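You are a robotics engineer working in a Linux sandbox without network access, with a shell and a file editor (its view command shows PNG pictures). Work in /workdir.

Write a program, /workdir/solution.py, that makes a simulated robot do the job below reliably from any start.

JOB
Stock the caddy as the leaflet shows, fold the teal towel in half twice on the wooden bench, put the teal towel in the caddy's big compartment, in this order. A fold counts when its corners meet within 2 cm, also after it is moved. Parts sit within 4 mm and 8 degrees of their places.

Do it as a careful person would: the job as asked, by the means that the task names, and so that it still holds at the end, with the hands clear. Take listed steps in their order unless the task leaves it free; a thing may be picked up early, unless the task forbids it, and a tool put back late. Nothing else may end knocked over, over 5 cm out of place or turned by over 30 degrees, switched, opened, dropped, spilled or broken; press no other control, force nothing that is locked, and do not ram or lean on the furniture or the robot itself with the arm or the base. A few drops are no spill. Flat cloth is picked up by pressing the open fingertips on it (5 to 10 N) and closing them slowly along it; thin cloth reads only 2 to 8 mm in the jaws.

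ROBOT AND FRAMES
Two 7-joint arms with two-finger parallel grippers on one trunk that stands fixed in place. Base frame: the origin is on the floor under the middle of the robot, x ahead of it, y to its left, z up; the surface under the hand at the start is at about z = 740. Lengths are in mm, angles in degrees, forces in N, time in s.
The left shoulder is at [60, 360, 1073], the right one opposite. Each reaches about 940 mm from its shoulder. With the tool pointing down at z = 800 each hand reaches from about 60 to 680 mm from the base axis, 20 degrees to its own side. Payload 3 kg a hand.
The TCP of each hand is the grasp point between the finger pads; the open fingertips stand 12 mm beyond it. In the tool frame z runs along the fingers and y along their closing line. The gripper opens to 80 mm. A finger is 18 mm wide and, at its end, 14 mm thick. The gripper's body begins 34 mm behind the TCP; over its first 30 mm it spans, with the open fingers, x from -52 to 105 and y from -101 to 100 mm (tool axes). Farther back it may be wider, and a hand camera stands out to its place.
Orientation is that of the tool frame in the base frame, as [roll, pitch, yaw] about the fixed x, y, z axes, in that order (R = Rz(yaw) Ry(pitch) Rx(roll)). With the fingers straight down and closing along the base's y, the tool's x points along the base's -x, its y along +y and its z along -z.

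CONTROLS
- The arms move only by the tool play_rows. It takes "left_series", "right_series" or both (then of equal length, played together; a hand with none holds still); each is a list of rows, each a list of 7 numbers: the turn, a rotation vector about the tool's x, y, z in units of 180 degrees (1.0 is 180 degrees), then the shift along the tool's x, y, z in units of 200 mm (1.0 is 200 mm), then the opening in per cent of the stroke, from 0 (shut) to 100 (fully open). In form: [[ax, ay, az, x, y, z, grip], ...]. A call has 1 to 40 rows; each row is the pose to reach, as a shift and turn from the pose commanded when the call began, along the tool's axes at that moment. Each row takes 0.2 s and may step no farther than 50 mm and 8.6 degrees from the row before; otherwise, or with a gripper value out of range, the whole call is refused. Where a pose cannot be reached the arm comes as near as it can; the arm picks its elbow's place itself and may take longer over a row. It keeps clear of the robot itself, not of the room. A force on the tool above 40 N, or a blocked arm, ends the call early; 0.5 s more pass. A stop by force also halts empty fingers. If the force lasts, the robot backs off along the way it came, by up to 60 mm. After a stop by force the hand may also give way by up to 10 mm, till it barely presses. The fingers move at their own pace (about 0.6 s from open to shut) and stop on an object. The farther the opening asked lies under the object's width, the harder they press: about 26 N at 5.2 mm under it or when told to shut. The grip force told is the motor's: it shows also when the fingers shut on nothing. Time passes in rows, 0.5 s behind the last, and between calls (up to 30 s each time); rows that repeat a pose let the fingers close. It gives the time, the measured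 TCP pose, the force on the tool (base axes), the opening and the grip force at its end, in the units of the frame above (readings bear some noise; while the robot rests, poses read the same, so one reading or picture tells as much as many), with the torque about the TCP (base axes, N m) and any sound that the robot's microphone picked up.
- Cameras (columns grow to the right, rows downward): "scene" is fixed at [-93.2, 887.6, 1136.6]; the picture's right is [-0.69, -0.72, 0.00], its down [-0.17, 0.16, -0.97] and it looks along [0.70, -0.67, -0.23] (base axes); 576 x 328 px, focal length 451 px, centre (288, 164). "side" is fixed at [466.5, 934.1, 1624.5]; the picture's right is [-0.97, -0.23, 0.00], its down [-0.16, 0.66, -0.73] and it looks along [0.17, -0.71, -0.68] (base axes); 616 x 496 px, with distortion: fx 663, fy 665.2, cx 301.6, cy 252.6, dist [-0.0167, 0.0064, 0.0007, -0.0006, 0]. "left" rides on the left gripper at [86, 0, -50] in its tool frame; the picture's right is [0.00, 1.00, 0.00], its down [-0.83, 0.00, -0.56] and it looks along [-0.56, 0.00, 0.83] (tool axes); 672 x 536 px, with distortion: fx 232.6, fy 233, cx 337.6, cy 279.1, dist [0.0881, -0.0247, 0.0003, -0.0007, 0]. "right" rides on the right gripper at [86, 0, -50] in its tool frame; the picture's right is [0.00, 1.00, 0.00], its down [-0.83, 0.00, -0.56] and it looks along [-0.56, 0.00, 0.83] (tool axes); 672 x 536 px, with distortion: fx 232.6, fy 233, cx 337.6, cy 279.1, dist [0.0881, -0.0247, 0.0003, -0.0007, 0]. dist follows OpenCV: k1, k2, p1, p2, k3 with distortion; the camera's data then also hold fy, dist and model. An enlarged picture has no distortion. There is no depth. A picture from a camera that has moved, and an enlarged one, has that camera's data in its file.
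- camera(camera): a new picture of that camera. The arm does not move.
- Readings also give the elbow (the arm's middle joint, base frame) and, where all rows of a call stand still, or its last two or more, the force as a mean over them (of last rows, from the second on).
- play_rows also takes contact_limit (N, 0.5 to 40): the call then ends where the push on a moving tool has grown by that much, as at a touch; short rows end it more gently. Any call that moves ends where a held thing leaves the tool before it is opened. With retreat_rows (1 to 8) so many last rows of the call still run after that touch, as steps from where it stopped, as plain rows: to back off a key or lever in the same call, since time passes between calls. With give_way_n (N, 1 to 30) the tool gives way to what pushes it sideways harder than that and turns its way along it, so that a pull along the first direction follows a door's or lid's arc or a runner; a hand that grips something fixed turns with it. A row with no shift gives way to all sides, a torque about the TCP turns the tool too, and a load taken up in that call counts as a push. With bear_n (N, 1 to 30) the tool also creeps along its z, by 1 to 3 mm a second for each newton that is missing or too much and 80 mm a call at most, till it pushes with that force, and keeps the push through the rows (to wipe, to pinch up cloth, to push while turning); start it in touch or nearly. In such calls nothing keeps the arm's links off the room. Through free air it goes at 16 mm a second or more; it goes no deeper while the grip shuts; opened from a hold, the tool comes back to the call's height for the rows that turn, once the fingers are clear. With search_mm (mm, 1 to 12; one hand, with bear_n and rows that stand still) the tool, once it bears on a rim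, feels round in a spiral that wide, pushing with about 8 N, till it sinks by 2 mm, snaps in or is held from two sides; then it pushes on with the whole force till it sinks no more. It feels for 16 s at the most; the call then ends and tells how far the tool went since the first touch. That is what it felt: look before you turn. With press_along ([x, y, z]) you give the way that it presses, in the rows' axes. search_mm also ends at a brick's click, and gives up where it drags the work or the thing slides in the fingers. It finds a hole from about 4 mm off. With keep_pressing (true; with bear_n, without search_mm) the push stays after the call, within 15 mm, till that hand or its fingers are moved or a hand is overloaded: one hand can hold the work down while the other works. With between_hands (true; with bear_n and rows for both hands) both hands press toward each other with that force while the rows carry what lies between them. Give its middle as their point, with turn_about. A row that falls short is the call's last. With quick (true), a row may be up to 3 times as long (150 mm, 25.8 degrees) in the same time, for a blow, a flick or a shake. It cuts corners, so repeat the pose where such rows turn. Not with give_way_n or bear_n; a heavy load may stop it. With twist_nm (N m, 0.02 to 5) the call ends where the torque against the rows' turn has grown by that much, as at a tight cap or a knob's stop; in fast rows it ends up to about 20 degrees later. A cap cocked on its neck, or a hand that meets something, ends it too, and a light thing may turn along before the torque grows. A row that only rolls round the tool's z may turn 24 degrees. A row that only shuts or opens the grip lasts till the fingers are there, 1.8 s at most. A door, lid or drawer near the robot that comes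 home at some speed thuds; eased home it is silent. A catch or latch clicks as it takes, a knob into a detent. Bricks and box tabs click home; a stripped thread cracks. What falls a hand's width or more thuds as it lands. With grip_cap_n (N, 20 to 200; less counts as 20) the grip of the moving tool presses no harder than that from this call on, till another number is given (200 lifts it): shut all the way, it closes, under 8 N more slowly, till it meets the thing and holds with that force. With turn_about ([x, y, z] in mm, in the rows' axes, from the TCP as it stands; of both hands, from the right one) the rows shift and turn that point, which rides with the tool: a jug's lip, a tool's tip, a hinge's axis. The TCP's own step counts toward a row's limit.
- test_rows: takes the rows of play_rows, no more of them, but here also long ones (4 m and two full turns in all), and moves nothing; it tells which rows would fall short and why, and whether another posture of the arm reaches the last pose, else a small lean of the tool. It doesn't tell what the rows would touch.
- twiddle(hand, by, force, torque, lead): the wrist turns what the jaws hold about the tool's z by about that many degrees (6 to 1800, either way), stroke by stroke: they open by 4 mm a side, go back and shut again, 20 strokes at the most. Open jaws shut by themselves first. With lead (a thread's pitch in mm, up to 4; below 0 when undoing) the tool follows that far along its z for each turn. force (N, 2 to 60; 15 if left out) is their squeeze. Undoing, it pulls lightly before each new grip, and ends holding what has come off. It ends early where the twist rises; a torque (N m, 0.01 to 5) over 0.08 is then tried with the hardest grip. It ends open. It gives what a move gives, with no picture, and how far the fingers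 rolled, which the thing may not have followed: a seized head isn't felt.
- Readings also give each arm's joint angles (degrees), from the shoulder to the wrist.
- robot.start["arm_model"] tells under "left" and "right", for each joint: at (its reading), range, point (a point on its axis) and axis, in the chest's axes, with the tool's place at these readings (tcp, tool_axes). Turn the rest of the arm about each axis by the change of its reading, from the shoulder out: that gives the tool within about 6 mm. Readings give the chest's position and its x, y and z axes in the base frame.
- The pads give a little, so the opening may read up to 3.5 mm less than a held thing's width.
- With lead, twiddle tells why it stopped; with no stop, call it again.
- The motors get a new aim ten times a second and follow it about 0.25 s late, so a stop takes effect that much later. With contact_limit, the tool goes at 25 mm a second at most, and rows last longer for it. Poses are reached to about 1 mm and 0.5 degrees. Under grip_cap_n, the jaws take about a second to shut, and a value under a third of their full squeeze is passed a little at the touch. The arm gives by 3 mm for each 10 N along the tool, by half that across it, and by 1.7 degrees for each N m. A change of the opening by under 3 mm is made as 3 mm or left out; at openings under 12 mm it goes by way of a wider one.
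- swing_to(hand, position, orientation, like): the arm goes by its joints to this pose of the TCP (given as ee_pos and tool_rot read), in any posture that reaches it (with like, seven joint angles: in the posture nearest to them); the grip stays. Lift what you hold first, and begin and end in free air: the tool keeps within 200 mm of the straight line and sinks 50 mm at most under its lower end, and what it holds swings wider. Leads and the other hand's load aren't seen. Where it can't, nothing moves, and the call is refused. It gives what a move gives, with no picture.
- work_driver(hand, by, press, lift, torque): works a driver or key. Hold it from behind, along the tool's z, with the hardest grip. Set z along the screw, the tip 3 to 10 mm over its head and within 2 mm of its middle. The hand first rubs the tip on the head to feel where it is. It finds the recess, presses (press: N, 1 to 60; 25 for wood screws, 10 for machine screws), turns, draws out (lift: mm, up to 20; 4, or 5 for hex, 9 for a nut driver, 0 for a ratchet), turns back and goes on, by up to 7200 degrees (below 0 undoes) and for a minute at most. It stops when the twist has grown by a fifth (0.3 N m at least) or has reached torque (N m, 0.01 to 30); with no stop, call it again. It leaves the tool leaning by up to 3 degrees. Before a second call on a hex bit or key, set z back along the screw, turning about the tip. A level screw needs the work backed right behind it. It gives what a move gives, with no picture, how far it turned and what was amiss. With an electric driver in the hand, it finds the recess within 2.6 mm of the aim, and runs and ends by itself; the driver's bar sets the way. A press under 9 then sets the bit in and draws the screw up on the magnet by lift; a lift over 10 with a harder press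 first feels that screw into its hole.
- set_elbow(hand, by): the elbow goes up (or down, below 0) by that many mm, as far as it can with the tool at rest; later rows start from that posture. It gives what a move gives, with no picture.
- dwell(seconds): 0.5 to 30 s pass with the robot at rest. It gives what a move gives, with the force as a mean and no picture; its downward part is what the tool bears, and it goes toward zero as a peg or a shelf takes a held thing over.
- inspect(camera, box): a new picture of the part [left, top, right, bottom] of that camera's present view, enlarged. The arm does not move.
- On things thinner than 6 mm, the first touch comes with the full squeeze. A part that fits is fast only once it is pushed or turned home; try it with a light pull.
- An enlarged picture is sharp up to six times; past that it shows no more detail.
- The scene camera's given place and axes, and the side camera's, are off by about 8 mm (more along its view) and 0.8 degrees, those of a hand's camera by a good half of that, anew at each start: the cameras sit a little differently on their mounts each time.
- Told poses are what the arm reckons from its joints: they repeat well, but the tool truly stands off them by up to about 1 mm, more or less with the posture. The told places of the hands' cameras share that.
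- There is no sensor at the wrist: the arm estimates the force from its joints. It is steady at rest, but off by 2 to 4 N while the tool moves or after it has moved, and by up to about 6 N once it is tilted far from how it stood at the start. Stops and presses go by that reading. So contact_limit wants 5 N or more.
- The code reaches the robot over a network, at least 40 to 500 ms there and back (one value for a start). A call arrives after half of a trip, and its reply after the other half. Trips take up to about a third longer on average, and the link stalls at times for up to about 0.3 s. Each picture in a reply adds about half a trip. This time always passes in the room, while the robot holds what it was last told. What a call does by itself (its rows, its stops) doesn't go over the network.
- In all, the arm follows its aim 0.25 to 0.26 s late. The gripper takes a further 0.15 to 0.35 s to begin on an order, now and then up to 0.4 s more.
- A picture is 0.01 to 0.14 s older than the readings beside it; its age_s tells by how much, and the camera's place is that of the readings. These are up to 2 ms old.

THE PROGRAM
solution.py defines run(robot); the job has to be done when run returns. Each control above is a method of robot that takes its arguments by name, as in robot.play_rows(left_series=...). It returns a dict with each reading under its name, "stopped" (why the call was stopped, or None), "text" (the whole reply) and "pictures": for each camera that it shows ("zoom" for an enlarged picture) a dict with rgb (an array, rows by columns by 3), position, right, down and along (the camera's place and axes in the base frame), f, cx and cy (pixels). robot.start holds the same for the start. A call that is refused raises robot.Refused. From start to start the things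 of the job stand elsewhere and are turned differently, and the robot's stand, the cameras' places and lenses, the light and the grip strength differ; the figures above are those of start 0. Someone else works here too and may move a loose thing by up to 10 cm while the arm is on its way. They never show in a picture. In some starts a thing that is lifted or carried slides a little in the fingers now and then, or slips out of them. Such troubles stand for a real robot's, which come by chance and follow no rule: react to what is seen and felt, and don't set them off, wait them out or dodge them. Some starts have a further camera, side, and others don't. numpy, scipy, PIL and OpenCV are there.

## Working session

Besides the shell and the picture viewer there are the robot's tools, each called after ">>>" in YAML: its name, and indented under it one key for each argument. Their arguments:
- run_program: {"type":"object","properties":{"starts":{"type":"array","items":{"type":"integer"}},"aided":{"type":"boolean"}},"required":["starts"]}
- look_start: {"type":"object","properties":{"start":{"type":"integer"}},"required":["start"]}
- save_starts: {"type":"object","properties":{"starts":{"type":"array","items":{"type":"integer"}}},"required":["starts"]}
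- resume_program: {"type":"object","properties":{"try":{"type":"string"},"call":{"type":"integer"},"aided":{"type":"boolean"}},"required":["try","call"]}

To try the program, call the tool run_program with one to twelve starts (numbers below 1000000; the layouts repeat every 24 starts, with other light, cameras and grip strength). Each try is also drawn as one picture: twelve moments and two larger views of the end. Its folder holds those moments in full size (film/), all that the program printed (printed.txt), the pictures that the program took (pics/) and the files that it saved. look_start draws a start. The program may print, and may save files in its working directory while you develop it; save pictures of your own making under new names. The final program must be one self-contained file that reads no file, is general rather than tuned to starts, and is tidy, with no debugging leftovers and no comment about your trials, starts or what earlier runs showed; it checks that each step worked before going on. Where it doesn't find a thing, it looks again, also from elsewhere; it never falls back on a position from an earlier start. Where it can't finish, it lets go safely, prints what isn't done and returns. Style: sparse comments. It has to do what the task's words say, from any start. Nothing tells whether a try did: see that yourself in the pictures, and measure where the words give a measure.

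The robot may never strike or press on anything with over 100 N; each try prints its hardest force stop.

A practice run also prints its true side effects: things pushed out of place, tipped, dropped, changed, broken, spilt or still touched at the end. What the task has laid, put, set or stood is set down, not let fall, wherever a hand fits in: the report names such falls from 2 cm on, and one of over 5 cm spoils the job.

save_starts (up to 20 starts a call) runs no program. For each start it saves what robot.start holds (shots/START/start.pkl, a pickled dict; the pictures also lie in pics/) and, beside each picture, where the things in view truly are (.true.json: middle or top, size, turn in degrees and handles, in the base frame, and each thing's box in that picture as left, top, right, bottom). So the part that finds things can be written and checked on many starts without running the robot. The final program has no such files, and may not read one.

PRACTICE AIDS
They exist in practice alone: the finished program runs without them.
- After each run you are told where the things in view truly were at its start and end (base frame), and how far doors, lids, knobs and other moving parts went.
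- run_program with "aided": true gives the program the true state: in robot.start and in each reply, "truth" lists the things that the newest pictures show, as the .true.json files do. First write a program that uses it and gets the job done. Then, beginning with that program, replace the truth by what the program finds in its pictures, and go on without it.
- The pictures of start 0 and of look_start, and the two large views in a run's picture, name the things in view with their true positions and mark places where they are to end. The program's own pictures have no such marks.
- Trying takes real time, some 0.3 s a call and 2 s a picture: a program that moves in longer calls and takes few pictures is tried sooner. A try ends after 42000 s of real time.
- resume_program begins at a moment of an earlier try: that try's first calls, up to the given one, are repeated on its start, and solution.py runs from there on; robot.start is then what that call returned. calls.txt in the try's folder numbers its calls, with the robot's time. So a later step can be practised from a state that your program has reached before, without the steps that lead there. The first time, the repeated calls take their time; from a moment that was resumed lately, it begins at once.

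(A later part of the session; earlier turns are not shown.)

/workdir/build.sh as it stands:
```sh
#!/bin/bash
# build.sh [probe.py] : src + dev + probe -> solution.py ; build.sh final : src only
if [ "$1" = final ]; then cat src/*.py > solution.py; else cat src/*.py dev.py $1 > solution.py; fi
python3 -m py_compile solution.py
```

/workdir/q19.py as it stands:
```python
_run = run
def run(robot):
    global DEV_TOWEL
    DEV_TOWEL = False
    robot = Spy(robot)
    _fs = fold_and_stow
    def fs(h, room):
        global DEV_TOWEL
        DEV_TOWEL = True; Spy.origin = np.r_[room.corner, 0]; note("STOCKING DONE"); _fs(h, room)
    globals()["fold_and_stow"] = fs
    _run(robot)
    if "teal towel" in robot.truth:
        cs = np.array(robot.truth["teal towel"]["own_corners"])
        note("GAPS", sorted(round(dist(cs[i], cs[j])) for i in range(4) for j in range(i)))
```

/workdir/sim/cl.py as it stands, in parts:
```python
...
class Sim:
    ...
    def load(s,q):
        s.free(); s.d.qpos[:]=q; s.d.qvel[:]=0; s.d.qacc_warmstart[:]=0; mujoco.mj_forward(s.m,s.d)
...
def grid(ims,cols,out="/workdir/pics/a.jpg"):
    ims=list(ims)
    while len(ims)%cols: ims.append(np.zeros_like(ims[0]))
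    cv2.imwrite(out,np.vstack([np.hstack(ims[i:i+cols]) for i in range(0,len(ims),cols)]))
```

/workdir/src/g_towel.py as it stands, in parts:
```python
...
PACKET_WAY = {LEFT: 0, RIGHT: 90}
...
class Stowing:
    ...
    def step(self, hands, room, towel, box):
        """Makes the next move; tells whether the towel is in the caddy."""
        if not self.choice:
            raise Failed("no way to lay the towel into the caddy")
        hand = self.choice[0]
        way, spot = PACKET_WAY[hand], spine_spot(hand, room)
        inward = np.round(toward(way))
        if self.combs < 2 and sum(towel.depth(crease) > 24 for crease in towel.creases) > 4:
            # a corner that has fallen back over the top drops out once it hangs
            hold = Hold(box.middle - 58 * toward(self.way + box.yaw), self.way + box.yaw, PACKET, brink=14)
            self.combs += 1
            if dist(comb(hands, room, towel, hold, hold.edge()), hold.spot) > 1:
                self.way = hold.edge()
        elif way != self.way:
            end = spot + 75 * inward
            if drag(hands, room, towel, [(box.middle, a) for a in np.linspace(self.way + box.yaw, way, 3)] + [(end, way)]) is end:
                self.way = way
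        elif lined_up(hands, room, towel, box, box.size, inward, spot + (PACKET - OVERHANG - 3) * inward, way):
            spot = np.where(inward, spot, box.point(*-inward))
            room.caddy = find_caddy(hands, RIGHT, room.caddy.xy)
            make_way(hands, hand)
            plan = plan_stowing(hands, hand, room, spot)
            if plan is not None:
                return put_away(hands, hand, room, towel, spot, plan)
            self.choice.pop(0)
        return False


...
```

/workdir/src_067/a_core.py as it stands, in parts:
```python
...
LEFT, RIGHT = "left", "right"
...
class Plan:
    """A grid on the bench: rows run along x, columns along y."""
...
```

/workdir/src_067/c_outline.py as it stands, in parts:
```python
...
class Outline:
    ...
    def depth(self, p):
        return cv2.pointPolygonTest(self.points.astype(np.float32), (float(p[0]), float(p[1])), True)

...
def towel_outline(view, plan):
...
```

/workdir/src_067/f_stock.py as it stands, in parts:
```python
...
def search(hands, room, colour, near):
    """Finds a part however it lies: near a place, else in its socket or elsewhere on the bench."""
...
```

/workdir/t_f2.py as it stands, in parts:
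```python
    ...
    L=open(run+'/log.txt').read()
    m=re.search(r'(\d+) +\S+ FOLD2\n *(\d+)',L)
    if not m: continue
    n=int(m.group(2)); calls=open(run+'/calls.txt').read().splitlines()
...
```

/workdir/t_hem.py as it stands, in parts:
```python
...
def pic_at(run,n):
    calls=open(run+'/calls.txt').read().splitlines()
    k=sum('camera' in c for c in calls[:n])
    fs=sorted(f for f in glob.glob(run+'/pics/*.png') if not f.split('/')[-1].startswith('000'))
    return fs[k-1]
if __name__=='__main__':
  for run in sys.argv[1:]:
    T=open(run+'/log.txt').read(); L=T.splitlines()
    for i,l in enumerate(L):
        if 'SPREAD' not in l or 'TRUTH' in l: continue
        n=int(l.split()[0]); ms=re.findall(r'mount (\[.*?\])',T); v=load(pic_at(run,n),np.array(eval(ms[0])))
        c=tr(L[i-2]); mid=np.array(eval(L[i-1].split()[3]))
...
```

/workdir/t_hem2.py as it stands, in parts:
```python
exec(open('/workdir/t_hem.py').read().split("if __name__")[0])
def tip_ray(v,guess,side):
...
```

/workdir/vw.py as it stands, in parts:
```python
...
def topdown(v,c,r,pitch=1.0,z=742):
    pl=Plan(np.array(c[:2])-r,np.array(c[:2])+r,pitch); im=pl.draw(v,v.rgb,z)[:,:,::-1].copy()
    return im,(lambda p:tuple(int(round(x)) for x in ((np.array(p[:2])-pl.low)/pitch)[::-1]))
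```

```bash
cd /workdir && cat > f2pics.py <<'EOF'
exec(open('/workdir/t_hem.py').read().split("if __name__")[0])
ims=[]
for run in sys.argv[1:]:
    L=open(run+'/log.txt').read()
    m=re.search(r'(\d+) +\S+ FOLD2\n *(\d+)',L)
    if not m: continue
    ms=re.findall(r'mount (\[.*?\])',L); v=load(pic_at(run,int(m.group(2))),np.array(eval(ms[0])))
    o=towel_outline(v,Plan((400,-700),(1000,400),1.0))
    im,px=topdown(v,o.middle,100,100/105,745); deep=[c for c in o.creases if o.depth(c)>24]
    for c in o.creases: cv2.circle(im,px(c),1,(0,0,255) if o.depth(c)>24 else (255,0,0),-1)
    im=np.ascontiguousarray(im[::-1,::-1][:210,:210]); cv2.putText(im,run[5:8]+' '+run.split('start')[1]+' c%d'%len(deep),(3,14),0,0.5,(0,0,255),1); ims.append(im)
grid(ims,9)
EOF
python3 f2pics.py runs/067_* runs/066_* runs/060_* runs/056_* 
```

```text
(no output)
```

View /workdir/pics/a.jpg

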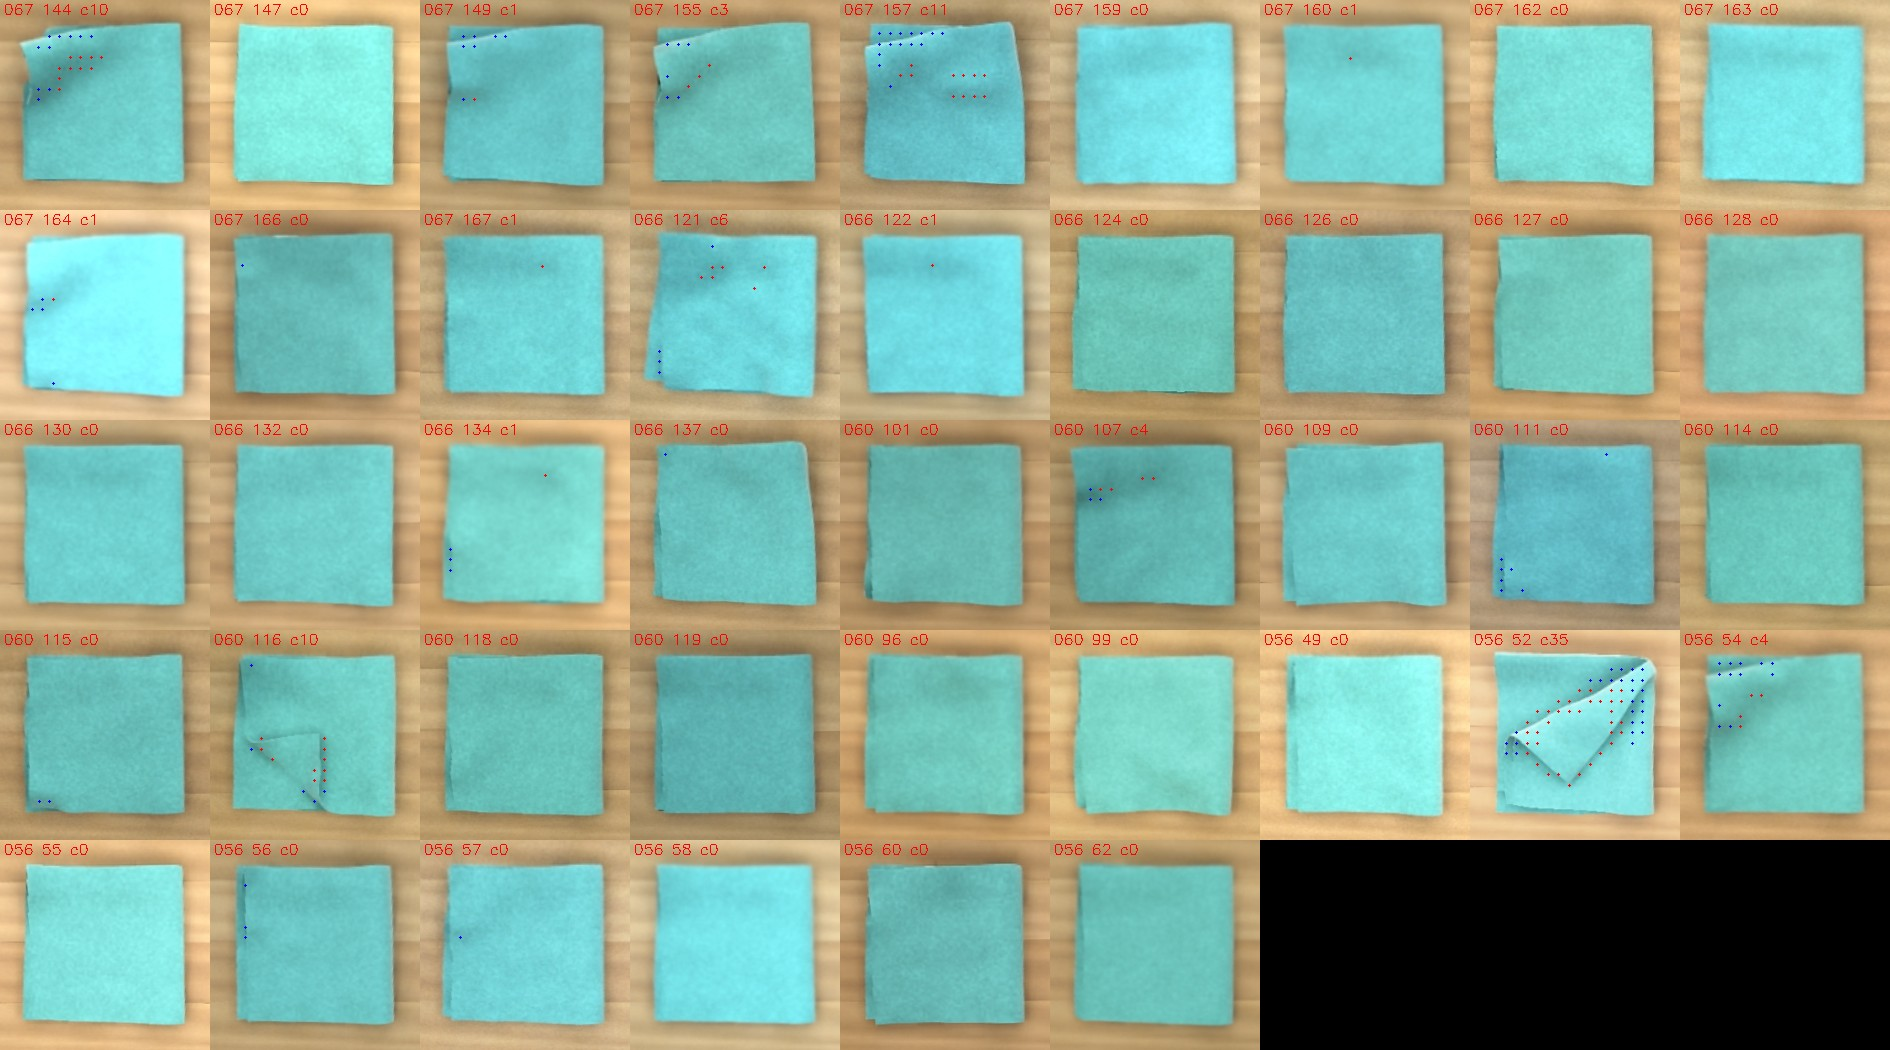

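```bash
cd /workdir && python3 - <<'EOF'
p='src/g_towel.py'; s=open(p).read()
s=s.replace('''        if self.combs < 2 and sum(towel.depth(crease) > 24 for crease in towel.creases) > 4:
''','''        flap = sum(towel.depth(crease) > 24 and crease[0] < box.middle[0] + 10 for crease in towel.creases) > 4
        if flap and self.combs < 2 and self.way == PACKET_WAY[RIGHT]:
''')
open(p,'w').write(s)
EOF
cat t_d10.py; cat q22.py; sed -n 1,260p src/d_find.py
```

```text
exec(open('drops.py').read())
import time
D=all_drops()
class H:
    def p(s,h): return PARKED[h].p
    def now(s,h): return PARKED[h]
    def can(s,*a): return True
for i,d in enumerate(D):
    if i%2!=int(sys.argv[1]): continue
    c=d['colour']; part=Part(c,*pickle.load(open(f'/tmp/loc{i}.pkl','rb')))
    room=Room(d['corner'],d['caddy']); room.stocked=d['stocked']; room.parts={k:Part(k,*v) for k,v in d['parts'].items()}
    if room.is_seated(part): print(i,c,'seated'); continue
    t0=time.time(); part,*m=choose_move(H(),room,part,[]); m=m if m[0] else None; Rc=about('z',room.caddy.yaw)
    g=m and max((s for t in tilts_for(part,m[2] or room.seated(c)) for s,w in graspings(m[0],room,part,t) if turn_between(w.R,m[1].R)<1),default=None)
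    print(i,c,'at',((part.point(part.kind.held_at)-at(room.caddy.xy,0))@Rc).round(),'axis',(part.axis@Rc).round(1),'x',int(part.foot[0]),m and (m[0],part.kind.held_at,float(round(g,1)),m[2] and ('stand' if m[2].upright else 'lay')),'%.0fs'%(time.time()-t0),flush=True)
_hover, _locate = hover, locate
DOOMED = set()
def truth_of(colour):
    t = Spy.me.truth.get(colour + " " + KINDS[colour].name)
    return (t["centre"], t["tilt"]) if t else (None, None)
def hover(hands, room, hand, part, goal, height, shunned=()):
    if part.colour not in DOOMED: return _hover(hands, room, hand, part, goal, height, shunned)
    DOOMED.discard(part.colour); go = hands.go
    def dropping(h, *path, **kw):
        hands.go = go
        steps = hands.steps({h: list(path)}, 36, 7.5)[h]
        k = min(int(len(steps) * RNG.uniform(0.15, 1.3)), len(steps) - 1)
        for w in steps[max(k - 2, 0):]: w.grip = part.kind.opening
        go(h, *steps[:k + 1], To(), To(), To(), step=50, turn=8.5); hands.robot.dwell(seconds=1.0)
        go(h, To(hands.p(h) + 40 * UP)); hands.set_grip(h, 0)
        note("DROP", part.colour, k, "of", len(steps))
        return "dropped"
    hands.go = dropping
    r = _hover(hands, room, hand, part, goal, height, shunned); hands.go = go
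    return r
def locate(views, colour, caddy, near):
    global note
    n = note; note = lambda *a: None
    score, part = _locate(views, colour, caddy, near); note = n
    c, tilt = truth_of(colour)
    note("  TRUE", colour, c, tilt, "err", c and dist(part.point({"brush": 77, "bottle": 61, "jar": 24}[part.kind.name]), c), "tilt", np.degrees(np.arccos(part.axis[2])))
    return score, part
def run(robot):
    global DEV_TOWEL, RNG
    DEV_TOWEL = False
    robot = Spy(robot); hands = Hands(robot)
    room = get_bearings(hands)
    RNG = np.random.default_rng(int(hands.mount[LEFT][0] * 1e6) % 100000)
    DOOMED.update(RNG.choice(list(KINDS), 4, replace=False))
    find_parts(hands, room, KINDS); draw_caddy_near(hands, room)
    for colour in stocking_order(room.caddy):
        try: seat(hands, room, colour)
        except (Failed, robot.Refused) as e:
            note("FAILED", colour, e); stand_down(hands, room)
        c, tilt = truth_of(colour); note("END", colour, c and np.array(c[:2]) - room.caddy.socket(colour)[:2], tilt)


# ---------------------------------------------------------------- fitting shapes to pictures

# hue from, hue to, saturation from, saturation to
COLOURS = dict(red=(-10, 9, 125, 255), orange=(14, 33, 130, 255), yellow=(41, 66, 105, 255),
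               green=(110, 150, 70, 255), blue=(200, 240, 70, 255), purple=(256, 310, 42, 160),
               pink=(-45, 9, 20, 118))
TONES = dict(red=(1, 0, 0), orange=(1, 0.3, 0), yellow=(1, 1, 0), green=(0, 1, 0), blue=(-0.2, 0.3, 1),
             purple=(0.7, 0.3, 1), pink=(1, 0.7, 0.8))


def showing(view, colour):
    hue, saturation, value = cv2.split(cv2.cvtColor(cv2.GaussianBlur(view.rgb, (0, 0), 0.7), cv2.COLOR_RGB2HSV_FULL))
    first, last, pale, deep = COLOURS[colour]
    fits = (hue * (360 / 256) - first) % 360 <= last - first
    glare = (colour == "pink") & (value > 215) & (saturation < 36)
    return np.maximum(fits & (saturation >= pale) & (saturation <= deep) & (value > 45), 0.5 * glare).astype(np.float32)


def arc(middle, radius, a=(1, 0, 0), b=(0, 1, 0), half=180.0):
    t = np.radians(np.linspace(-half, half, 6 + int(radius * half / 80)))
    return middle + radius * (np.outer(np.cos(t), a) + np.outer(np.sin(t), b))


def stroke(a, b, step):
    return np.linspace(a, b, 2 + int(dist(a, b) / step))


def shift(way, step, count):
    return np.r_[np.multiply(way, step), 0, 0, 0], count


def swivel(axis, step, count):
    return np.r_[0, 0, 0, np.multiply(axis, step)], count


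def marks(edges):
    """An edge is a line and the change of colour toward its left, or None where any change will do."""
    points = np.vstack([line for line, _ in edges])
    ahead = np.vstack([np.gradient(line, axis=0) for line, _ in edges])
    tones = np.vstack([np.tile(np.zeros(3) if tone is None else unit(tone), (len(line), 1)) for line, tone in edges])
    return points, ahead, tones, np.ones(len(points))


class Sight:
    """The marks of some edges that a view shows."""

    def __init__(self, view, edges):
        seen = view.shows(edges[0])
        self.view, (self.points, ahead, self.tones, self.weights) = view, [column[seen] for column in edges]
        along = view.project(self.points + 0.1 * ahead) - view.project(self.points)
        self.along = (along / np.maximum(np.linalg.norm(along, axis=1, keepdims=True), 1e-9)).astype(np.float32)

    def scores(self, pivot, tries, blur):
        turns = Rotation.from_rotvec(tries[:, 3:], degrees=True).as_matrix()
        q = self.view.project((self.points - pivot) @ turns.transpose(0, 2, 1) + (pivot + tries[:, :3])[:, None])
        du, dv = (cv2.remap(s, q.astype(np.float32), None, cv2.INTER_LINEAR) for s in self.view.slopes(blur))
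        change = du * self.along[:, 1:] - dv * self.along[:, :1]
        size = np.where(self.tones.any(1), (change * self.tones.astype(np.float32)).sum(2), np.linalg.norm(change, axis=2))
        return np.sqrt(np.maximum(size, 0)) @ self.weights

    def clarity(self, pivot, best):
        astray = [np.r_[self.view.axes[:, :2] @ toward(angle) * 7, 0, 0, 0] for angle in range(0, 360, 30)]
        fit, *others = self.scores(pivot, best + np.array([np.zeros(6), *astray]), 0.6)
        return float(fit / max(np.median(others), 1e-6))


def seek(sights, pivot, moves, possible=None):
    """Tries so many steps of each move either way and lays the sights' marks on their pictures' edges.

    Returns the pivot's new place, the turn about it, and how clearly the edges stand out there."""
    sights = [sight for sight in sights if len(sight.points) >= 12]
    if not sights:
        return pivot, np.eye(3), 0.0
    steps, counts = np.array([m[0] for m in moves]), [m[1] for m in moves]
    pixels_per_step = np.linalg.norm(steps[0, :3]) * sights[0].view.f[0] / dist(pivot, sights[0].view.eye)
    best = np.zeros(6)
    for scale in (1, 0.45, 0.2, 0.08):
        grid = np.stack(np.meshgrid(*[np.arange(-n, n + 1) for n in counts]), -1).reshape(-1, len(moves))
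        tries = best + scale * grid @ steps
        tries = tries if possible is None else tries[possible(tries)]
        scores = sum(sight.scores(pivot, tries, max(0.6, 0.4 * scale * pixels_per_step)) for sight in sights)
        best, counts = tries[scores.argmax()], [2] * len(moves)
    clarity = float(np.mean([sight.clarity(pivot, best) for sight in sights]))
    return pivot + best[:3], Rotation.from_rotvec(best[3:], degrees=True).as_matrix(), clarity


# ---------------------------------------------------------------- the bench

def bench_corner(view, warmth):
    """The near right corner of the bench top, whose red is at least so much above its blue; or None."""
    red, _, blue = cv2.split(cv2.GaussianBlur(view.rgb.astype(np.float32), (0, 0), 1.5))
    wood = ((red > 80) & (red - blue > warmth * (red + blue))).astype(np.float32)
    plan = Plan((300, -900), (900, -100), 3.0)
    line = plan.outline(plan.draw(view, wood, BENCH_Z) > 0.5)
    if line is None or cv2.contourArea(line.astype(np.float32)) < 30000:
        return None
    corner = at(np.percentile(line, 5, axis=0), BENCH_Z)
    edges = [(stroke(corner + (0, 5, 0), corner + (0, 330, 0), 5)[::-1], (1, 0.7, 0.3)),
             (stroke(corner + (5, 0, 0), corner + (330, 0, 0), 5), (1, 0.7, 0.3))]
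    corner, _, clarity = seek([Sight(view, marks(edges))], corner, [shift((1, 0, 0), 2, 8), shift((0, 1, 0), 2, 8)])
    return corner[:2] if clarity > 1.5 else None


# ---------------------------------------------------------------- the caddy

# along the caddy, across it, height of the top, inner and outer radius
SOCKETS = dict(red=(-45, 107, 785, 7.1, 11.5), yellow=(0, 107, 785, 7.1, 11.5), green=(45, 107, 785, 7.1, 11.5),
               blue=(-108, 107, 785, 19, 23), orange=(108, 107, 785, 19, 23),
               purple=(108, 20, 762, 22, 26), pink=(108, -76, 762, 22, 26))
WALLS = [((-143.7, -133.6), (143.7, -133.6)), ((143.7, -133.6), (143.7, 133.6)), ((143.7, 133.6), (-143.7, 133.6)),
         ((-143.7, 133.6), (-143.7, -133.6)), ((-143.7, 77.8), (143.7, 77.8)), ((73.6, -133.6), (73.6, 77.8))]
FLOOR_Z, WALL_Z, FUNNEL = 744.0, 774.0, 2.0


class Caddy:
    def __init__(self, xy, yaw):
        self.xy, self.yaw = np.array(xy[:2], float), float(yaw)

    def point(self, along, across, z):
        return at(self.xy + along * toward(self.yaw) + across * toward(self.yaw + 90), z)

    def socket(self, colour):
        return self.point(*SOCKETS[colour][:3])

    def compartment(self):
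        return self.point(-35, -28, FLOOR_Z)[:2]

    def mouth(self, colour):
        inner, outer = SOCKETS[colour][3:]
        return [(arc(self.socket(colour) - FUNNEL * UP, inner)[::-1], TONES[colour]),
                (arc(self.socket(colour), outer), TONES[colour])]

    def walls(self, aside=0.0):
        return [stroke(*[self.point(*(end + aside * leftward(unit(np.subtract(b, a)))), WALL_Z) for end in (a, b)], 11)
                for a, b in WALLS]

    def fitted(self, view, step=1.5, count=4):
        edges = [edge for colour in SOCKETS for edge in self.mouth(colour)]
        edges += [(line, (-1, -1, -1)) for line in self.walls(1.25)]
        edges += [(line, None if i < 4 else (1, 1, 1)) for i, line in enumerate(self.walls(-1.25))]
        moves = [shift((1, 0, 0), step, count), shift((0, 1, 0), step, count), swivel(UP, step / 2.2, count)]
        middle, turn, clarity = seek([Sight(view, marks(edges))], self.point(0, 0, WALL_Z), moves)
        return Caddy(middle, self.yaw + heading(turn[:, 0])), clarity

    def aim(self, view, colour, taken):
        """A socket's mouth as a near view shows it, from its own rim and those of its free neighbours."""
        near = [c for c in SOCKETS if c not in taken and dist(self.socket(c), self.socket(colour)) < 100]
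        edges = [edge for c in near + [colour] for edge in self.mouth(c)]
        moves = [shift(way, 0.8, 3) for way in np.eye(3)] + [swivel(UP, 0.4, 2)]
        middle, _, clarity = seek([Sight(view, marks(edges))], self.socket(colour), moves)
        return middle, clarity


def spot_caddy(view):
    """Where the sockets' colours make the caddy's pattern, or None."""
    plan = Plan((350, -550), (1200, 700), 3.0)
    signs = {}
    for colour, (_, _, z, _, radius) in SOCKETS.items():
        share = cv2.GaussianBlur(plan.draw(view, showing(view, colour), z - 4), (0, 0), radius / 4)
        signs[colour] = np.sqrt(np.maximum(share, 0))
    best = 0, None
    for yaw in range(0, 360, 3):
        offsets = {c: np.round(Caddy((0, 0), yaw).socket(c)[:2] / plan.pitch).astype(int) for c in SOCKETS}
        votes = sum(np.roll(signs[c], -offsets[c], (0, 1)) for c in SOCKETS)
        peak = np.unravel_index(votes.argmax(), votes.shape)
        if votes[peak] > best[0]:
            best = votes[peak], Caddy(plan.xy[peak], yaw)
    note("caddy votes", best[0])
    return best[1].fitted(view, 2.5, 6)[0] if best[0] > 3 else None


def socket_marks(view, caddy, step):
    rough = caddy.fitted(view, step, 5)[0]
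    moves = [shift((1, 0, 0), step / 2, 5), shift((0, 1, 0), step / 2, 5)]
    fits = {c: seek([Sight(view, marks(rough.mouth(c)))], rough.socket(c), moves) for c in SOCKETS if view.shows(rough.socket(c), 25)}
    return [(view, colour, view.project(middle)) for colour, (middle, _, clarity) in fits.items() if clarity > 1.5]


def find_mount(views, caddy):
    """The camera's mounting error that makes all views agree on the sockets, and their usual miss in pixels."""
    usual = np.array([5, 5, 5, 0.5, 0.5, 0.5])

    def misses(x):
        for view in views:
            view.remount(x[:6] * usual)
        guess = Caddy(x[6:8], x[8])
        return np.concatenate([view.project(guess.socket(colour)) - uv for view, colour, uv in found] + [0.2 * x[:6]])

    x = np.r_[np.zeros(6), caddy.xy, caddy.yaw]
    for step in (2.5, 1.0):
        found = [mark for view in views for mark in socket_marks(view, Caddy(x[6:8], x[8]), step)]
        if len(found) < 4 * len(views):
            return np.zeros(6), caddy, np.inf
        for scale in (3.0, 0.4):
            x = least_squares(misses, x, loss="cauchy", f_scale=scale).x
        miss = float(np.percentile(np.abs(misses(x)), 85))
    note("marks", len(found))
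    return x[:6] * usual, Caddy(x[6:8], x[8]), miss


# ---------------------------------------------------------------- brushes, bottles and jars

@dataclass
class Kind:
    """A round part; heights count along its axis from the end that goes into the socket."""
    name: str
    profile: list   # height, radius
    sides: list     # radius, from, to
    rims: list      # radius, height, facing up (1) or down (-1), brighter above (1) or below (-1)
    painted: list   # radius, from, to
    bands: list     # radius, from, to, shade
    held_at: float = field(compare=False)
    width: float = field(compare=False)
    opening: float = field(compare=False)


OWN, WHITE, BLACK = range(3)
BRUSH = Kind("brush", [(0, 4.7), (2, 6.25), (102, 6.25), (103, 7.5), (108, 8.3)],
             [(6.25, 4, 101), (8.3, 107, 121), (10.5, 135, 148), (5, 154, 154)],
             [(4.7, 0, -1, 0), (6.25, 102, 0, -1), (8.5, 121, 0, 1)], [(6.25, 4, 98)],
             [(8, 106, 118, BLACK)], 79, 12.5, 24)
BOTTLE = Kind("bottle", [(0, 16), (2, 17.8), (83, 17.8), (94, 11), (106, 11), (107, 7.5), (122, 7.5)],
              [(17.8, 2, 83), (11, 95, 106), (7.5, 107, 122)],
              [(17.8, 0, -1, 0), (17.8, 80, 0, 0), (11, 93, 0, 0), (11, 106, 1, 0), (7.5, 122, 1, 0)],
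              [(17.8, 34, 44), (16, 85, 88)], [(17.8, 5, 30, OWN), (11, 97, 104, WHITE), (7.5, 110, 119, WHITE)], 102, 22, 38)
JAR = Kind("jar", [(0, 19.5), (2, 20.7), (36, 20.7), (37, 22), (48, 22)],
           [(20.7, 2, 35), (22, 37, 48)], [(20.7, 0, -1, 0), (22, 36, 0, 0), (22, 48, 1, 0)],
           [(22, 38, 46)], [(20.7, 17, 32, WHITE)], 43, 44, 56)
SPARE_HOLDS = [replace(BRUSH, held_at=52), replace(BRUSH, held_at=24), replace(BOTTLE, held_at=62, width=35.6, opening=48)]
KINDS = dict(red=BRUSH, yellow=BRUSH, green=BRUSH, blue=BOTTLE, orange=BOTTLE, purple=JAR, pink=JAR)


class Part:
    def __init__(self, colour, foot, axis=UP, kind=None):
        self.colour, self.kind = colour, kind or KINDS[colour]
        self.foot, self.axis = np.array(foot, float), unit(axis)
        self.upright = self.axis[2] > 0.99

    def point(self, height):
        return self.foot + height * self.axis

    def holds(self):
        """The part with each place where it can be held."""
        spare = [kind for kind in SPARE_HOLDS if kind == self.kind and not self.upright]
        return [self] + [Part(self.colour, self.foot, self.axis, kind) for kind in spare]

    def lowest(self):
        heights, radii = np.array(self.kind.profile).T
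        return float((self.foot[2] + heights * self.axis[2] - radii * np.hypot(*self.axis[:2])).min())

    def lines(self, eye):
        off = eye - self.foot
        level = off @ self.axis
        a = unit(off - level * self.axis)
        b = np.cross(self.axis, a)
        half = lambda radius: np.arccos(min(radius / max(off @ a, 1e-6), 1))
        lines = [arc(self.point(h), r, a, b, 180 if facing * (level - h) > 0 else np.degrees(half(r)) + 1)
                 for r, h, facing, _ in self.kind.rims]
```

```bash
cd /workdir && sed -n 260,481p src/d_find.py; ls /tmp/loc*.pkl | wc -l; (timeout 500 python3 t_d10.py 0 > /tmp/d0.txt 2>&1 & timeout 500 python3 t_d10.py 1 > /tmp/d1.txt 2>&1; wait); cat /tmp/d0.txt /tmp/d1.txt | sort -n | cut -c1-140
```

```text
                 for r, h, facing, _ in self.kind.rims]
        for r, low, high in self.kind.sides:
            if high > low and off @ a > 1.3 * r:
                for side in (1, -1):
                    out = r * (a * np.cos(half(r)) + side * b * np.sin(half(r)))
                    lines.append(stroke(self.point(low) + out, self.point(high) + out, 3))
        return lines

    def fitted(self, views, moves, height=None):
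        pivot = self.point(height or self.kind.held_at)
        tones = [sign * (np.array(TONES[self.colour]) + 0.3) if sign else None for *_, sign in self.kind.rims]
        sights = [Sight(view, marks(list(zip_longest(self.lines(view.eye), tones)))) for view in views]
        middle, turn, clarity = seek(sights, pivot, moves)
        return self.carried(To(pivot, np.eye(3)), To(middle, turn)), clarity

    def settled(self, view, step=1.5, count=5):
        """Fitted as something that rests on a level surface."""
        moves = [shift((1, 0, 0), step, count), shift((0, 1, 0), step, count)]
        return self.fitted([view], moves + [swivel(UP, step, 4)] * (not self.upright))

    def carried(self, start, end):
        turn = end.R @ start.R.T
        return Part(self.colour, end.p + turn @ (self.foot - start.p), turn @ self.axis, self.kind)

    def surface(self, eye, bands):
        """Points on these bands that face the eye, and points just beside them; both told from the foot."""
        b = unit(np.cross(self.axis, self.foot - eye))
        a = np.cross(self.axis, b)
        spots = [(h, r) for r, low, high in bands for h in np.linspace(low, high, 2 + int(high - low) // 9)]
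        inner = [h * self.axis + r * (k * b + np.sqrt(1 - k * k) * a) for h, r in spots for k in (-0.7, 0, 0.7)]
        outer = [h * self.axis + (r + 5) * k * b for h, r in spots for k in (-1, 1)]
        if bands is JAR.painted and unit(eye - self.foot) @ self.axis > 0.3:
            inner, outer = np.vstack([inner, arc(48 * self.axis, 16, a, b)[::6]]), arc(48 * self.axis, 28, -a, b, 100)
        return np.array(inner), np.array(outer)

    def paint(self, view, mask, feet):
        """For each of these places of the foot, how well the part's colour fills its shape and stops beside it."""
        inner, outer = (view.sample(mask, feet[:, None] + points) for points in self.surface(view.eye, self.kind.painted))
        return inner.mean(1) - (outer > 0.6).mean(1)

    def resemblance(self, view, shades, feet):
        """The same, with the part's white and black bands."""
        bands = [view.sample(shades[shade], feet[:, None] + self.surface(view.eye, [band])[0]).mean(1) for *band, shade in self.kind.bands]
        return self.paint(view, shades[OWN], feet) + 0.5 * np.mean(bands, axis=0)

    def likeness(self, view):
        return float(self.paint(view, showing(view, self.colour), self.foot[None])[0])

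    def cloud(self):
        a, b = square_to(self.axis)
        widest = lambda height: max(r for r, _, high in self.kind.sides if high >= height)
        return np.vstack([arc(self.point(h), widest(h) if self.upright else r, a, b)[::3]
                          for r, low, high in self.kind.sides for h in np.arange(high, max(low, 25) - 1, -14)])


class Held:
    """A part in the jaws, with the edges that it showed when they closed; all in the tool's axes."""

    def __init__(self, part, view, pose, width):
        self.camera, self.width = view.seen_from(pose), width
        view, part = self.bare(view, pose), part.carried(pose, TOOL)
        centred = Part(part.colour, part.foot * (1, 0, 1), part.axis * (1, 0, 1), part.kind)
        self.part = centred.fitted([view], [shift((0, 1, 0), 0.5, 2)])[0]
        self.edges = self.imprint(view)

    def bare(self, view, pose):
        view = view.seen_from(pose)
        for box in finger_boxes(self.width):
            view.cover(box[:3] + CUBE * (box[3:] + 1))
        return view

    def imprint(self, view):
        part = self.part
        heights, radii = np.array(part.kind.profile).T
        du, dv = view.slopes(1.2)
        strongest = (du * du + dv * dv).argmax(2)[..., None]
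        slope = np.concatenate([np.take_along_axis(s, strongest, 2) for s in (du, dv)], 2)
        v, u = np.nonzero(cv2.Canny(*cv2.split((slope * 64).astype(np.int16)), 130, 260, L2gradient=True))
        rays = view.rays(np.column_stack([u, v]))
        ahead = np.abs(rays[:, 1]) < 0.45
        u, v = u[ahead], v[ahead]
        along = view.eye + rays[ahead, None] * np.arange(40, 190, 0.5)[:, None]
        h = (along - part.foot) @ part.axis
        gap = np.linalg.norm(along - part.foot - h[..., None] * part.axis, axis=2) - np.interp(h, heights, radii)
        gap = np.maximum(gap, np.maximum(-h, h - heights[-1]))
        keep = np.flatnonzero(gap.min(1) < 1.8)
        keep = keep[::len(keep) // 700 + 1]
        u, v, gap = u[keep], v[keep], gap[keep]
        normal = slope[v, u] / np.linalg.norm(slope[v, u], axis=1, keepdims=True)
        tones = du[v, u] * normal[:, :1] + dv[v, u] * normal[:, 1:]
        tones *= ((gap.min(1) < -1.8) / np.linalg.norm(tones, axis=1))[:, None]
        lengthwise = np.abs(normal[:, 0]) > 0.7
        weights = (np.where(lengthwise, lengthwise.sum(), (~lengthwise).sum()) / max(len(u), 1)) ** -0.6
        return along[keep, np.maximum(gap, 0).argmin(1)], normal[:, ::-1] * (-1, 1) @ view.axes[:, :2].T, tones, weights

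    def follow(self, view, sunk=-99.0):
        """The part as it sits now, in the base frame: it may have slid or swung between the pads."""
        R = view.axes @ self.camera.axes.T
        pose = To(view.eye - R @ self.camera.eye, R)
        view = self.bare(view, pose)
        edges = [column[(self.edges[0] - self.part.foot) @ self.part.axis > sunk + 5] for column in self.edges]
        if len(edges[0]) < 12:
            return self.part.carried(TOOL, pose)
        pivot = edges[0].mean(0)
        sight = unit((pivot - view.eye) * (1, 0, 1))
        moves = [shift(np.cross(sight, (0, 1, 0)), 1.2, 22), shift(sight, 2.5, 7), swivel((0, 1, 0), 2.5, 8), shift((0, 1, 0), 0.5, 0)]

        def between_pads(tries):
            turns = Rotation.from_rotvec(tries[:, 3:], degrees=True)
            feet = turns.apply(self.part.foot - pivot) + pivot + tries[:, :3]
            return np.linalg.norm(np.cross(feet, turns.apply(self.part.axis)), axis=1) < max(13, off_middle + 1)

        off_middle = np.linalg.norm(np.cross(self.part.foot, self.part.axis))
        middle, turn, clarity = seek([Sight(view, edges)], pivot, moves, between_pads)
        part = self.part.carried(To(pivot, np.eye(3)), To(middle, turn))
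        note("follow", part.foot - self.part.foot, "swing", np.degrees(np.cross(self.part.axis, part.axis)[1]), "clar", clarity * 10)
        dump(held=self.part.carried(TOOL, pose), fine=part.carried(TOOL, pose), view=view, now=pose, edges=self.edges)
        if dist(part.foot, self.part.foot) < 2 and part.axis @ self.part.axis > 0.999:
            part = self.part
        elif sunk < 0:
            points, ahead, tones, weights = self.edges
            self.part, self.edges = part, ((points - pivot) @ turn.T + middle, ahead @ turn.T, tones, weights)
        return part.carried(TOOL, pose)


def shades_in(view, colour, caddy):
    """Where a view shows a part's own colour, white and black. On the part's socket, its colour says little."""
    own, socket = showing(view, colour), np.zeros_like(view.clear)
    rings = np.vstack([arc(at(caddy.socket(colour), z), SOCKETS[colour][4] + 2) for z in (FLOOR_Z, SOCKETS[colour][2])])
    if view.shows(rings, -150).all():
        cv2.fillConvexPoly(socket, cv2.convexHull(view.project(rings).astype(np.int32)), 1)
    _, saturation, value = cv2.split(cv2.cvtColor(view.rgb, cv2.COLOR_RGB2HSV))
    white, black = (saturation < 45) & (value > 130), np.clip((130.0 - value) / 60, 0, 1.5) * (saturation < 110)
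    own[(value < 130) & (saturation < 45)] = 0
    return own * (1 - np.float32(0.6) * socket), white.astype(np.float32), black.astype(np.float32)


def spot_part(view, colour, caddy, plan):
    """The likeliest place of a loose part in this view, and how well it fits: a brush lying, the others standing."""
    kind, shades = KINDS[colour], shades_in(view, colour, caddy)
    radius, low, high = kind.painted[-1]
    axes, z = ([at(toward(a), 0) for a in range(0, 360, 10)], BENCH_Z + 18) if kind == BRUSH else ([UP], FLOOR_Z - (kind == BOTTLE))
    coloured = plan.draw(view, shades[OWN], z + axes[0][2] * (low + high) / 2) > 0.7
    spots = plan.xy[ndimage.distance_transform_edt(~coloured) * plan.pitch < 0.8 * radius]
    spots = spots[np.linalg.norm(spots - caddy.socket(colour)[:2], axis=1) > 30]
    spots = spots[::len(spots) * len(axes) // 60000 + 1]
    guesses = []
    for axis, tile in product(axes, np.unique(spots // 200, axis=0)):
        feet = np.insert(spots[(spots // 200 == tile).all(1)], 2, z, axis=1) - axis * (1, 1, 0) * (low + high) / 2
        scores = Part(colour, np.median(feet, 0), axis).resemblance(view, shades, feet)
        for _ in range(1 if kind == BRUSH else 2):
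            best = scores.argmax()
            guesses.append((scores[best], Part(colour, feet[best], axis)))
            scores[np.linalg.norm(feet - feet[best], axis=1) < 12] = -1
    fits = [part.settled(view, 2.0) for _, part in sorted(guesses, key=lambda g: -g[0])[:4]]
    fits = [(clarity + float(part.resemblance(view, shades, part.foot[None])[0]), part) for part, clarity in fits]
    score, part = max(fits, key=lambda f: f[0], default=(0, None))
    note("spotted", colour, score * 10)
    return score, part


def square_to(axis):
    a = unit(np.cross(axis, (0.6, 0.8, 0.01)))
    return a, np.cross(axis, a)


def guesses_at(colour, cells):
    """Ways for a part to stand, lean or lie with its coloured band at these points: each an axis and places of the foot."""
    kind = KINDS[colour]
    radius, low, high = kind.painted[0]
    slopes = range(-90, 91, 15) if kind == JAR else (-30, -20, -10, 0, 10, 20, 30, 45, 60, 75, 90)
    for slope in np.radians(slopes):
        for angle in np.linspace(0, 360, int(np.cos(slope) * (24 if kind == JAR else 40)) + 1, endpoint=False):
            axis = at(toward(angle) * np.cos(slope), np.sin(slope))
            feet = cells - (low + high) / 2 * axis
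            lowest = feet[:, 2] + Part(colour, np.zeros(3), axis).lowest()
            rests = (lowest > BENCH_Z - 8) & (lowest < (FLOOR_Z + 8 if abs(axis[2]) > 0.95 else WALL_Z + 14))
            if rests.any():
                yield axis, feet[rests]


def locate(views, colour, caddy, near):
    """How a part stands, leans or lies that these views show near a place, and how well it fits there."""
    kind, shades = KINDS[colour], [shades_in(view, colour, caddy) for view in views]
    plan = Plan(near - 250, near + 250, 4.0)
    cells = np.stack([np.dstack([plan.xy, np.full(plan.xy.shape[:2], z)]) for z in range(746, 850, 4)]).reshape(-1, len(plan.xy), 3)
    votes = sum(view.sample(s[OWN], cells) ** 2 for view, s in zip(views, shades))
    cells, votes = cells[votes > 1.1], votes[votes > 1.1]
    cells = cells[np.argsort(-votes)[:max(400, (votes > 2.5).sum())]]
    cells = cells[::len(cells) // 400 + 1]

    def likeness(part, feet):
        return np.mean([part.resemblance(view, s, feet) for view, s in zip(views, shades)], axis=0)

    def likeliest(axis, feet):
        scores = likeness(Part(colour, np.median(feet, 0), axis), feet)
        return scores.max(), Part(colour, feet[scores.argmax()], axis)

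    def rated(part, clarity):
        return clarity + float(likeness(part, part.foot[None])[0]) - abs(part.lowest() - FLOOR_Z) / 200, part

    def refined(part, shifts, swivels):
        across = square_to(part.axis)
        moves = [shift(way, 2.0, shifts) for way in (*across, 1.5 * part.axis)] + [swivel(way, 4.0, swivels) for way in across]
        part, clarity = part.fitted(views, [move for move in moves if move[1]], np.mean(kind.painted[0][1:]))
        return rated(part, clarity)

    tried = []
    for _, part in sorted((likeliest(*guess) for guess in guesses_at(colour, cells)), key=lambda g: -g[0]):
        if len(tried) < 7 and all(part.axis @ other.axis < 0.9 or dist(part.foot, other.foot) > 25 for other in tried):
            tried.append(part)
    fits = sorted((refined(refined(part, 3, 0)[1], 0, 4) for part in tried), key=lambda f: -f[0])
    fits = [refined(part, 2, 2) for _, part in fits[:3]]
    standing = [(Part(colour, at(caddy.socket(colour), FLOOR_Z)), 0.7)]
    cells = cells[np.linalg.norm(cells[:, :2] - caddy.socket(colour)[:2], axis=1) > 40]
    if len(cells) and kind != BRUSH:
        standing.append((likeliest(UP, cells * (1, 1, 0) + (FLOOR_Z - 1) * UP)[1], 2.0))
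    for part, step in standing:
        part, clarity = part.fitted(views, [shift(way, step, 4) for way in np.eye(3)[:2]])
        fits.append(rated(part, clarity + 0.2))
    for score, part in fits: note("  guess", part.foot, part.axis * 10, score * 10)
    return max(fits, key=lambda f: f[0])
45
0 green at [-33. 131. 788.] axis [ 0.6  0.8 -0.3] x 829 ('left', 24, -3.7, 'lay') 6s
1 red at [-69.  31. 771.] axis [-0.1 -1.  -0.2] x 830 ('left', 79, 11.4, None) 0s
2 blue at [-166.  -32.  760.] axis [ 0. -1.  0.] x 831 ('left', 102, 1.2, None) 0s
3 pink at [-332.   58.  766.] axis [-0.4  0.9  0. ] x 834 ('left', 43, 11.1, 'lay') 2s
4 yellow at [ -57. -192.  768.] axis [0.2 0.9 0.3] x 610 ('left', 79, 14.0, None) 0s
5 pink at [118. -85. 792.] axis [ 0.3 -0.4  0.9] x 668 ('left', 43, 8.2, None) 2s
6 yellow at [269.  16. 760.] axis [-0.4 -0.9 -0.1] x 578 ('left', 79, 14.0, None) 0s
7 blue at [ 215. -164.  845.] axis [0. 0. 1.] x 844 ('left', 102, 11.3, None) 1s
8 pink at [ 238. -109.  835.] axis [ 0. -0.  1.] x 785 ('left', 43, 14.0, None) 2s
9 red at [ -22. -262.  759.] axis [-0.9  0.3 -0. ] x 573 ('left', 79, 7.6, None) 0s
10 green at [ -32. -299.  759.] axis [-0.9  0.3 -0. ] x 572 ('left', 79, 7.2, None) 0s
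11 orange at [  80. -203.  760.] axis [ 1.  -0.3 -0. ] x 679 ('left', 102, 9.5, None) 0s
12 pink at [ -81. -166.  754.] axis [-0.2 -0.4 -0.9] x 738 ('left', 43, 4.1, 'lay') 18s
13 green at [ 98. 330. 758.] axis [ 0.9 -0.4 -0. ] x 574 ('left', 79, 7.7, None) 0s
14 red at [-88.  19. 768.] axis [-0.5 -0.9 -0.2] x 628 ('left', 79, 7.6, None) 0s
15 blue seated
16 purple at [122.  38. 786.] axis [0.5 0.7 0.5] x 798 ('left', 43, 1.6, None) 1s
17 red at [-157.  -71.  749.] axis [-0.  1.  0.] x 673 ('left', 79, 4.1, 'lay') 0s
18 orange seated
19 purple seated
20 pink at [ 25. -69. 786.] axis [0. 0. 1.] x 684 ('left', 43, 14.0, None) 2s
21 yellow seated
22 blue at [318.  -8. 845.] axis [0. 0. 1.] x 862 ('left', 102, 13.5, None) 1s
23 pink at [383.  37. 766.] axis [1.  0.3 0.1] x 839 ('left', 43, 9.9, None) 1s
24 yellow at [-26. 117. 789.] axis [ 0.5  0.8 -0.3] x 789 ('left', 24, -2.9, 'lay') 6s
25 orange at [ 37. 199. 759.] axis [ 0.9 -0.3  0. ] x 917 None 5s
26 purple at [ 91.  30. 790.] axis [-0.5  0.3  0.8] x 741 ('left', 43, 5.7, None) 2s
27 pink at [-272.  145.  786.] axis [0. 0. 1.] x 786 ('left', 43, 14.0, None) 1s
28 green at [ 84. 132. 780.] axis [-0.5 -0.9  0.1] x 827 ('left', 79, 0.6, None) 0s
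29 red seated
30 blue at [-74. 167. 758.] axis [-1. -0.  0.] x 735 ('left', 102, -1.8, None) 1s
31 pink at [-81.  13. 786.] axis [0. 0. 1.] x 647 ('right', 43, 14.0, None) 2s
32 purple at [ 93. 270. 786.] axis [0. 0. 1.] x 787 ('left', 43, 14.0, 'stand') 3s
33 red at [256. -12. 750.] axis [-0.6 -0.8  0. ] x 525 ('left', 79, 1.6, None) 0s
34 green at [-75.  12. 754.] axis [-0.7 -0.7  0. ] x 690 ('right', 79, 8.9, 'lay') 1s
35 orange at [121. -65. 774.] axis [-0.1 -1.  -0.1] x 635 ('left', 102, -3.9, None) 0s
36 pink at [  81. -111.  778.] axis [-1.   0.  -0.1] x 760 ('left', 43, 0.2, 'lay') 7s
37 purple at [202. -76. 763.] axis [0.9 0.5 0. ] x 725 ('left', 43, 12.5, None) 1s
38 red at [-65. 161. 749.] axis [1.  0.2 0. ] x 946 None 5s
39 green at [ 22. -27. 753.] axis [0.6 0.8 0. ] x 684 ('left', 79, 0.6, None) 0s
40 orange at [-13.  55. 845.] axis [0. 0. 1.] x 802 ('left', 102, 14.0, None) 1s
41 yellow at [ 46. 223. 751.] axis [ 0.9  0.4 -0. ] x 888 None 6s
42 orange at [-383.  206.  845.] axis [0. 0. 1.] x 826 ('left', 102, 14.0, None) 1s
43 purple seated
44 pink at [118. -66. 792.] axis [0.4 0.3 0.9] x 633 ('left', 43, 7.8, None) 2s
```

```bash
cd /workdir && cat > sumr.sh <<'EOF'
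#!/bin/bash
# sumr.sh NNN : one line per start
for r in runs/$1_*; do echo ${r:5} $(grep GAPS $r/log.txt | cut -d' ' -f4-) located $(grep -c located $r/log.txt) missed $(grep -c MISSED $r/log.txt) slips $(grep -c "left the tool" $r/log.txt) stopped $(grep -c stopped $r/log.txt) drags $(grep -c " drag " $r/log.txt) refused $(grep " drag " $r/log.txt | grep -c False) spread $(grep -c "SPREAD$" $r/log.txt) f2 $(grep -c FOLD2 $r/log.txt) short $(grep -c " short " $r/log.txt) $(grep -h "Failed:" $r/log.txt); done
EOF
chmod +x sumr.sh; ./build.sh q19.py
```

```text
(no output)
```

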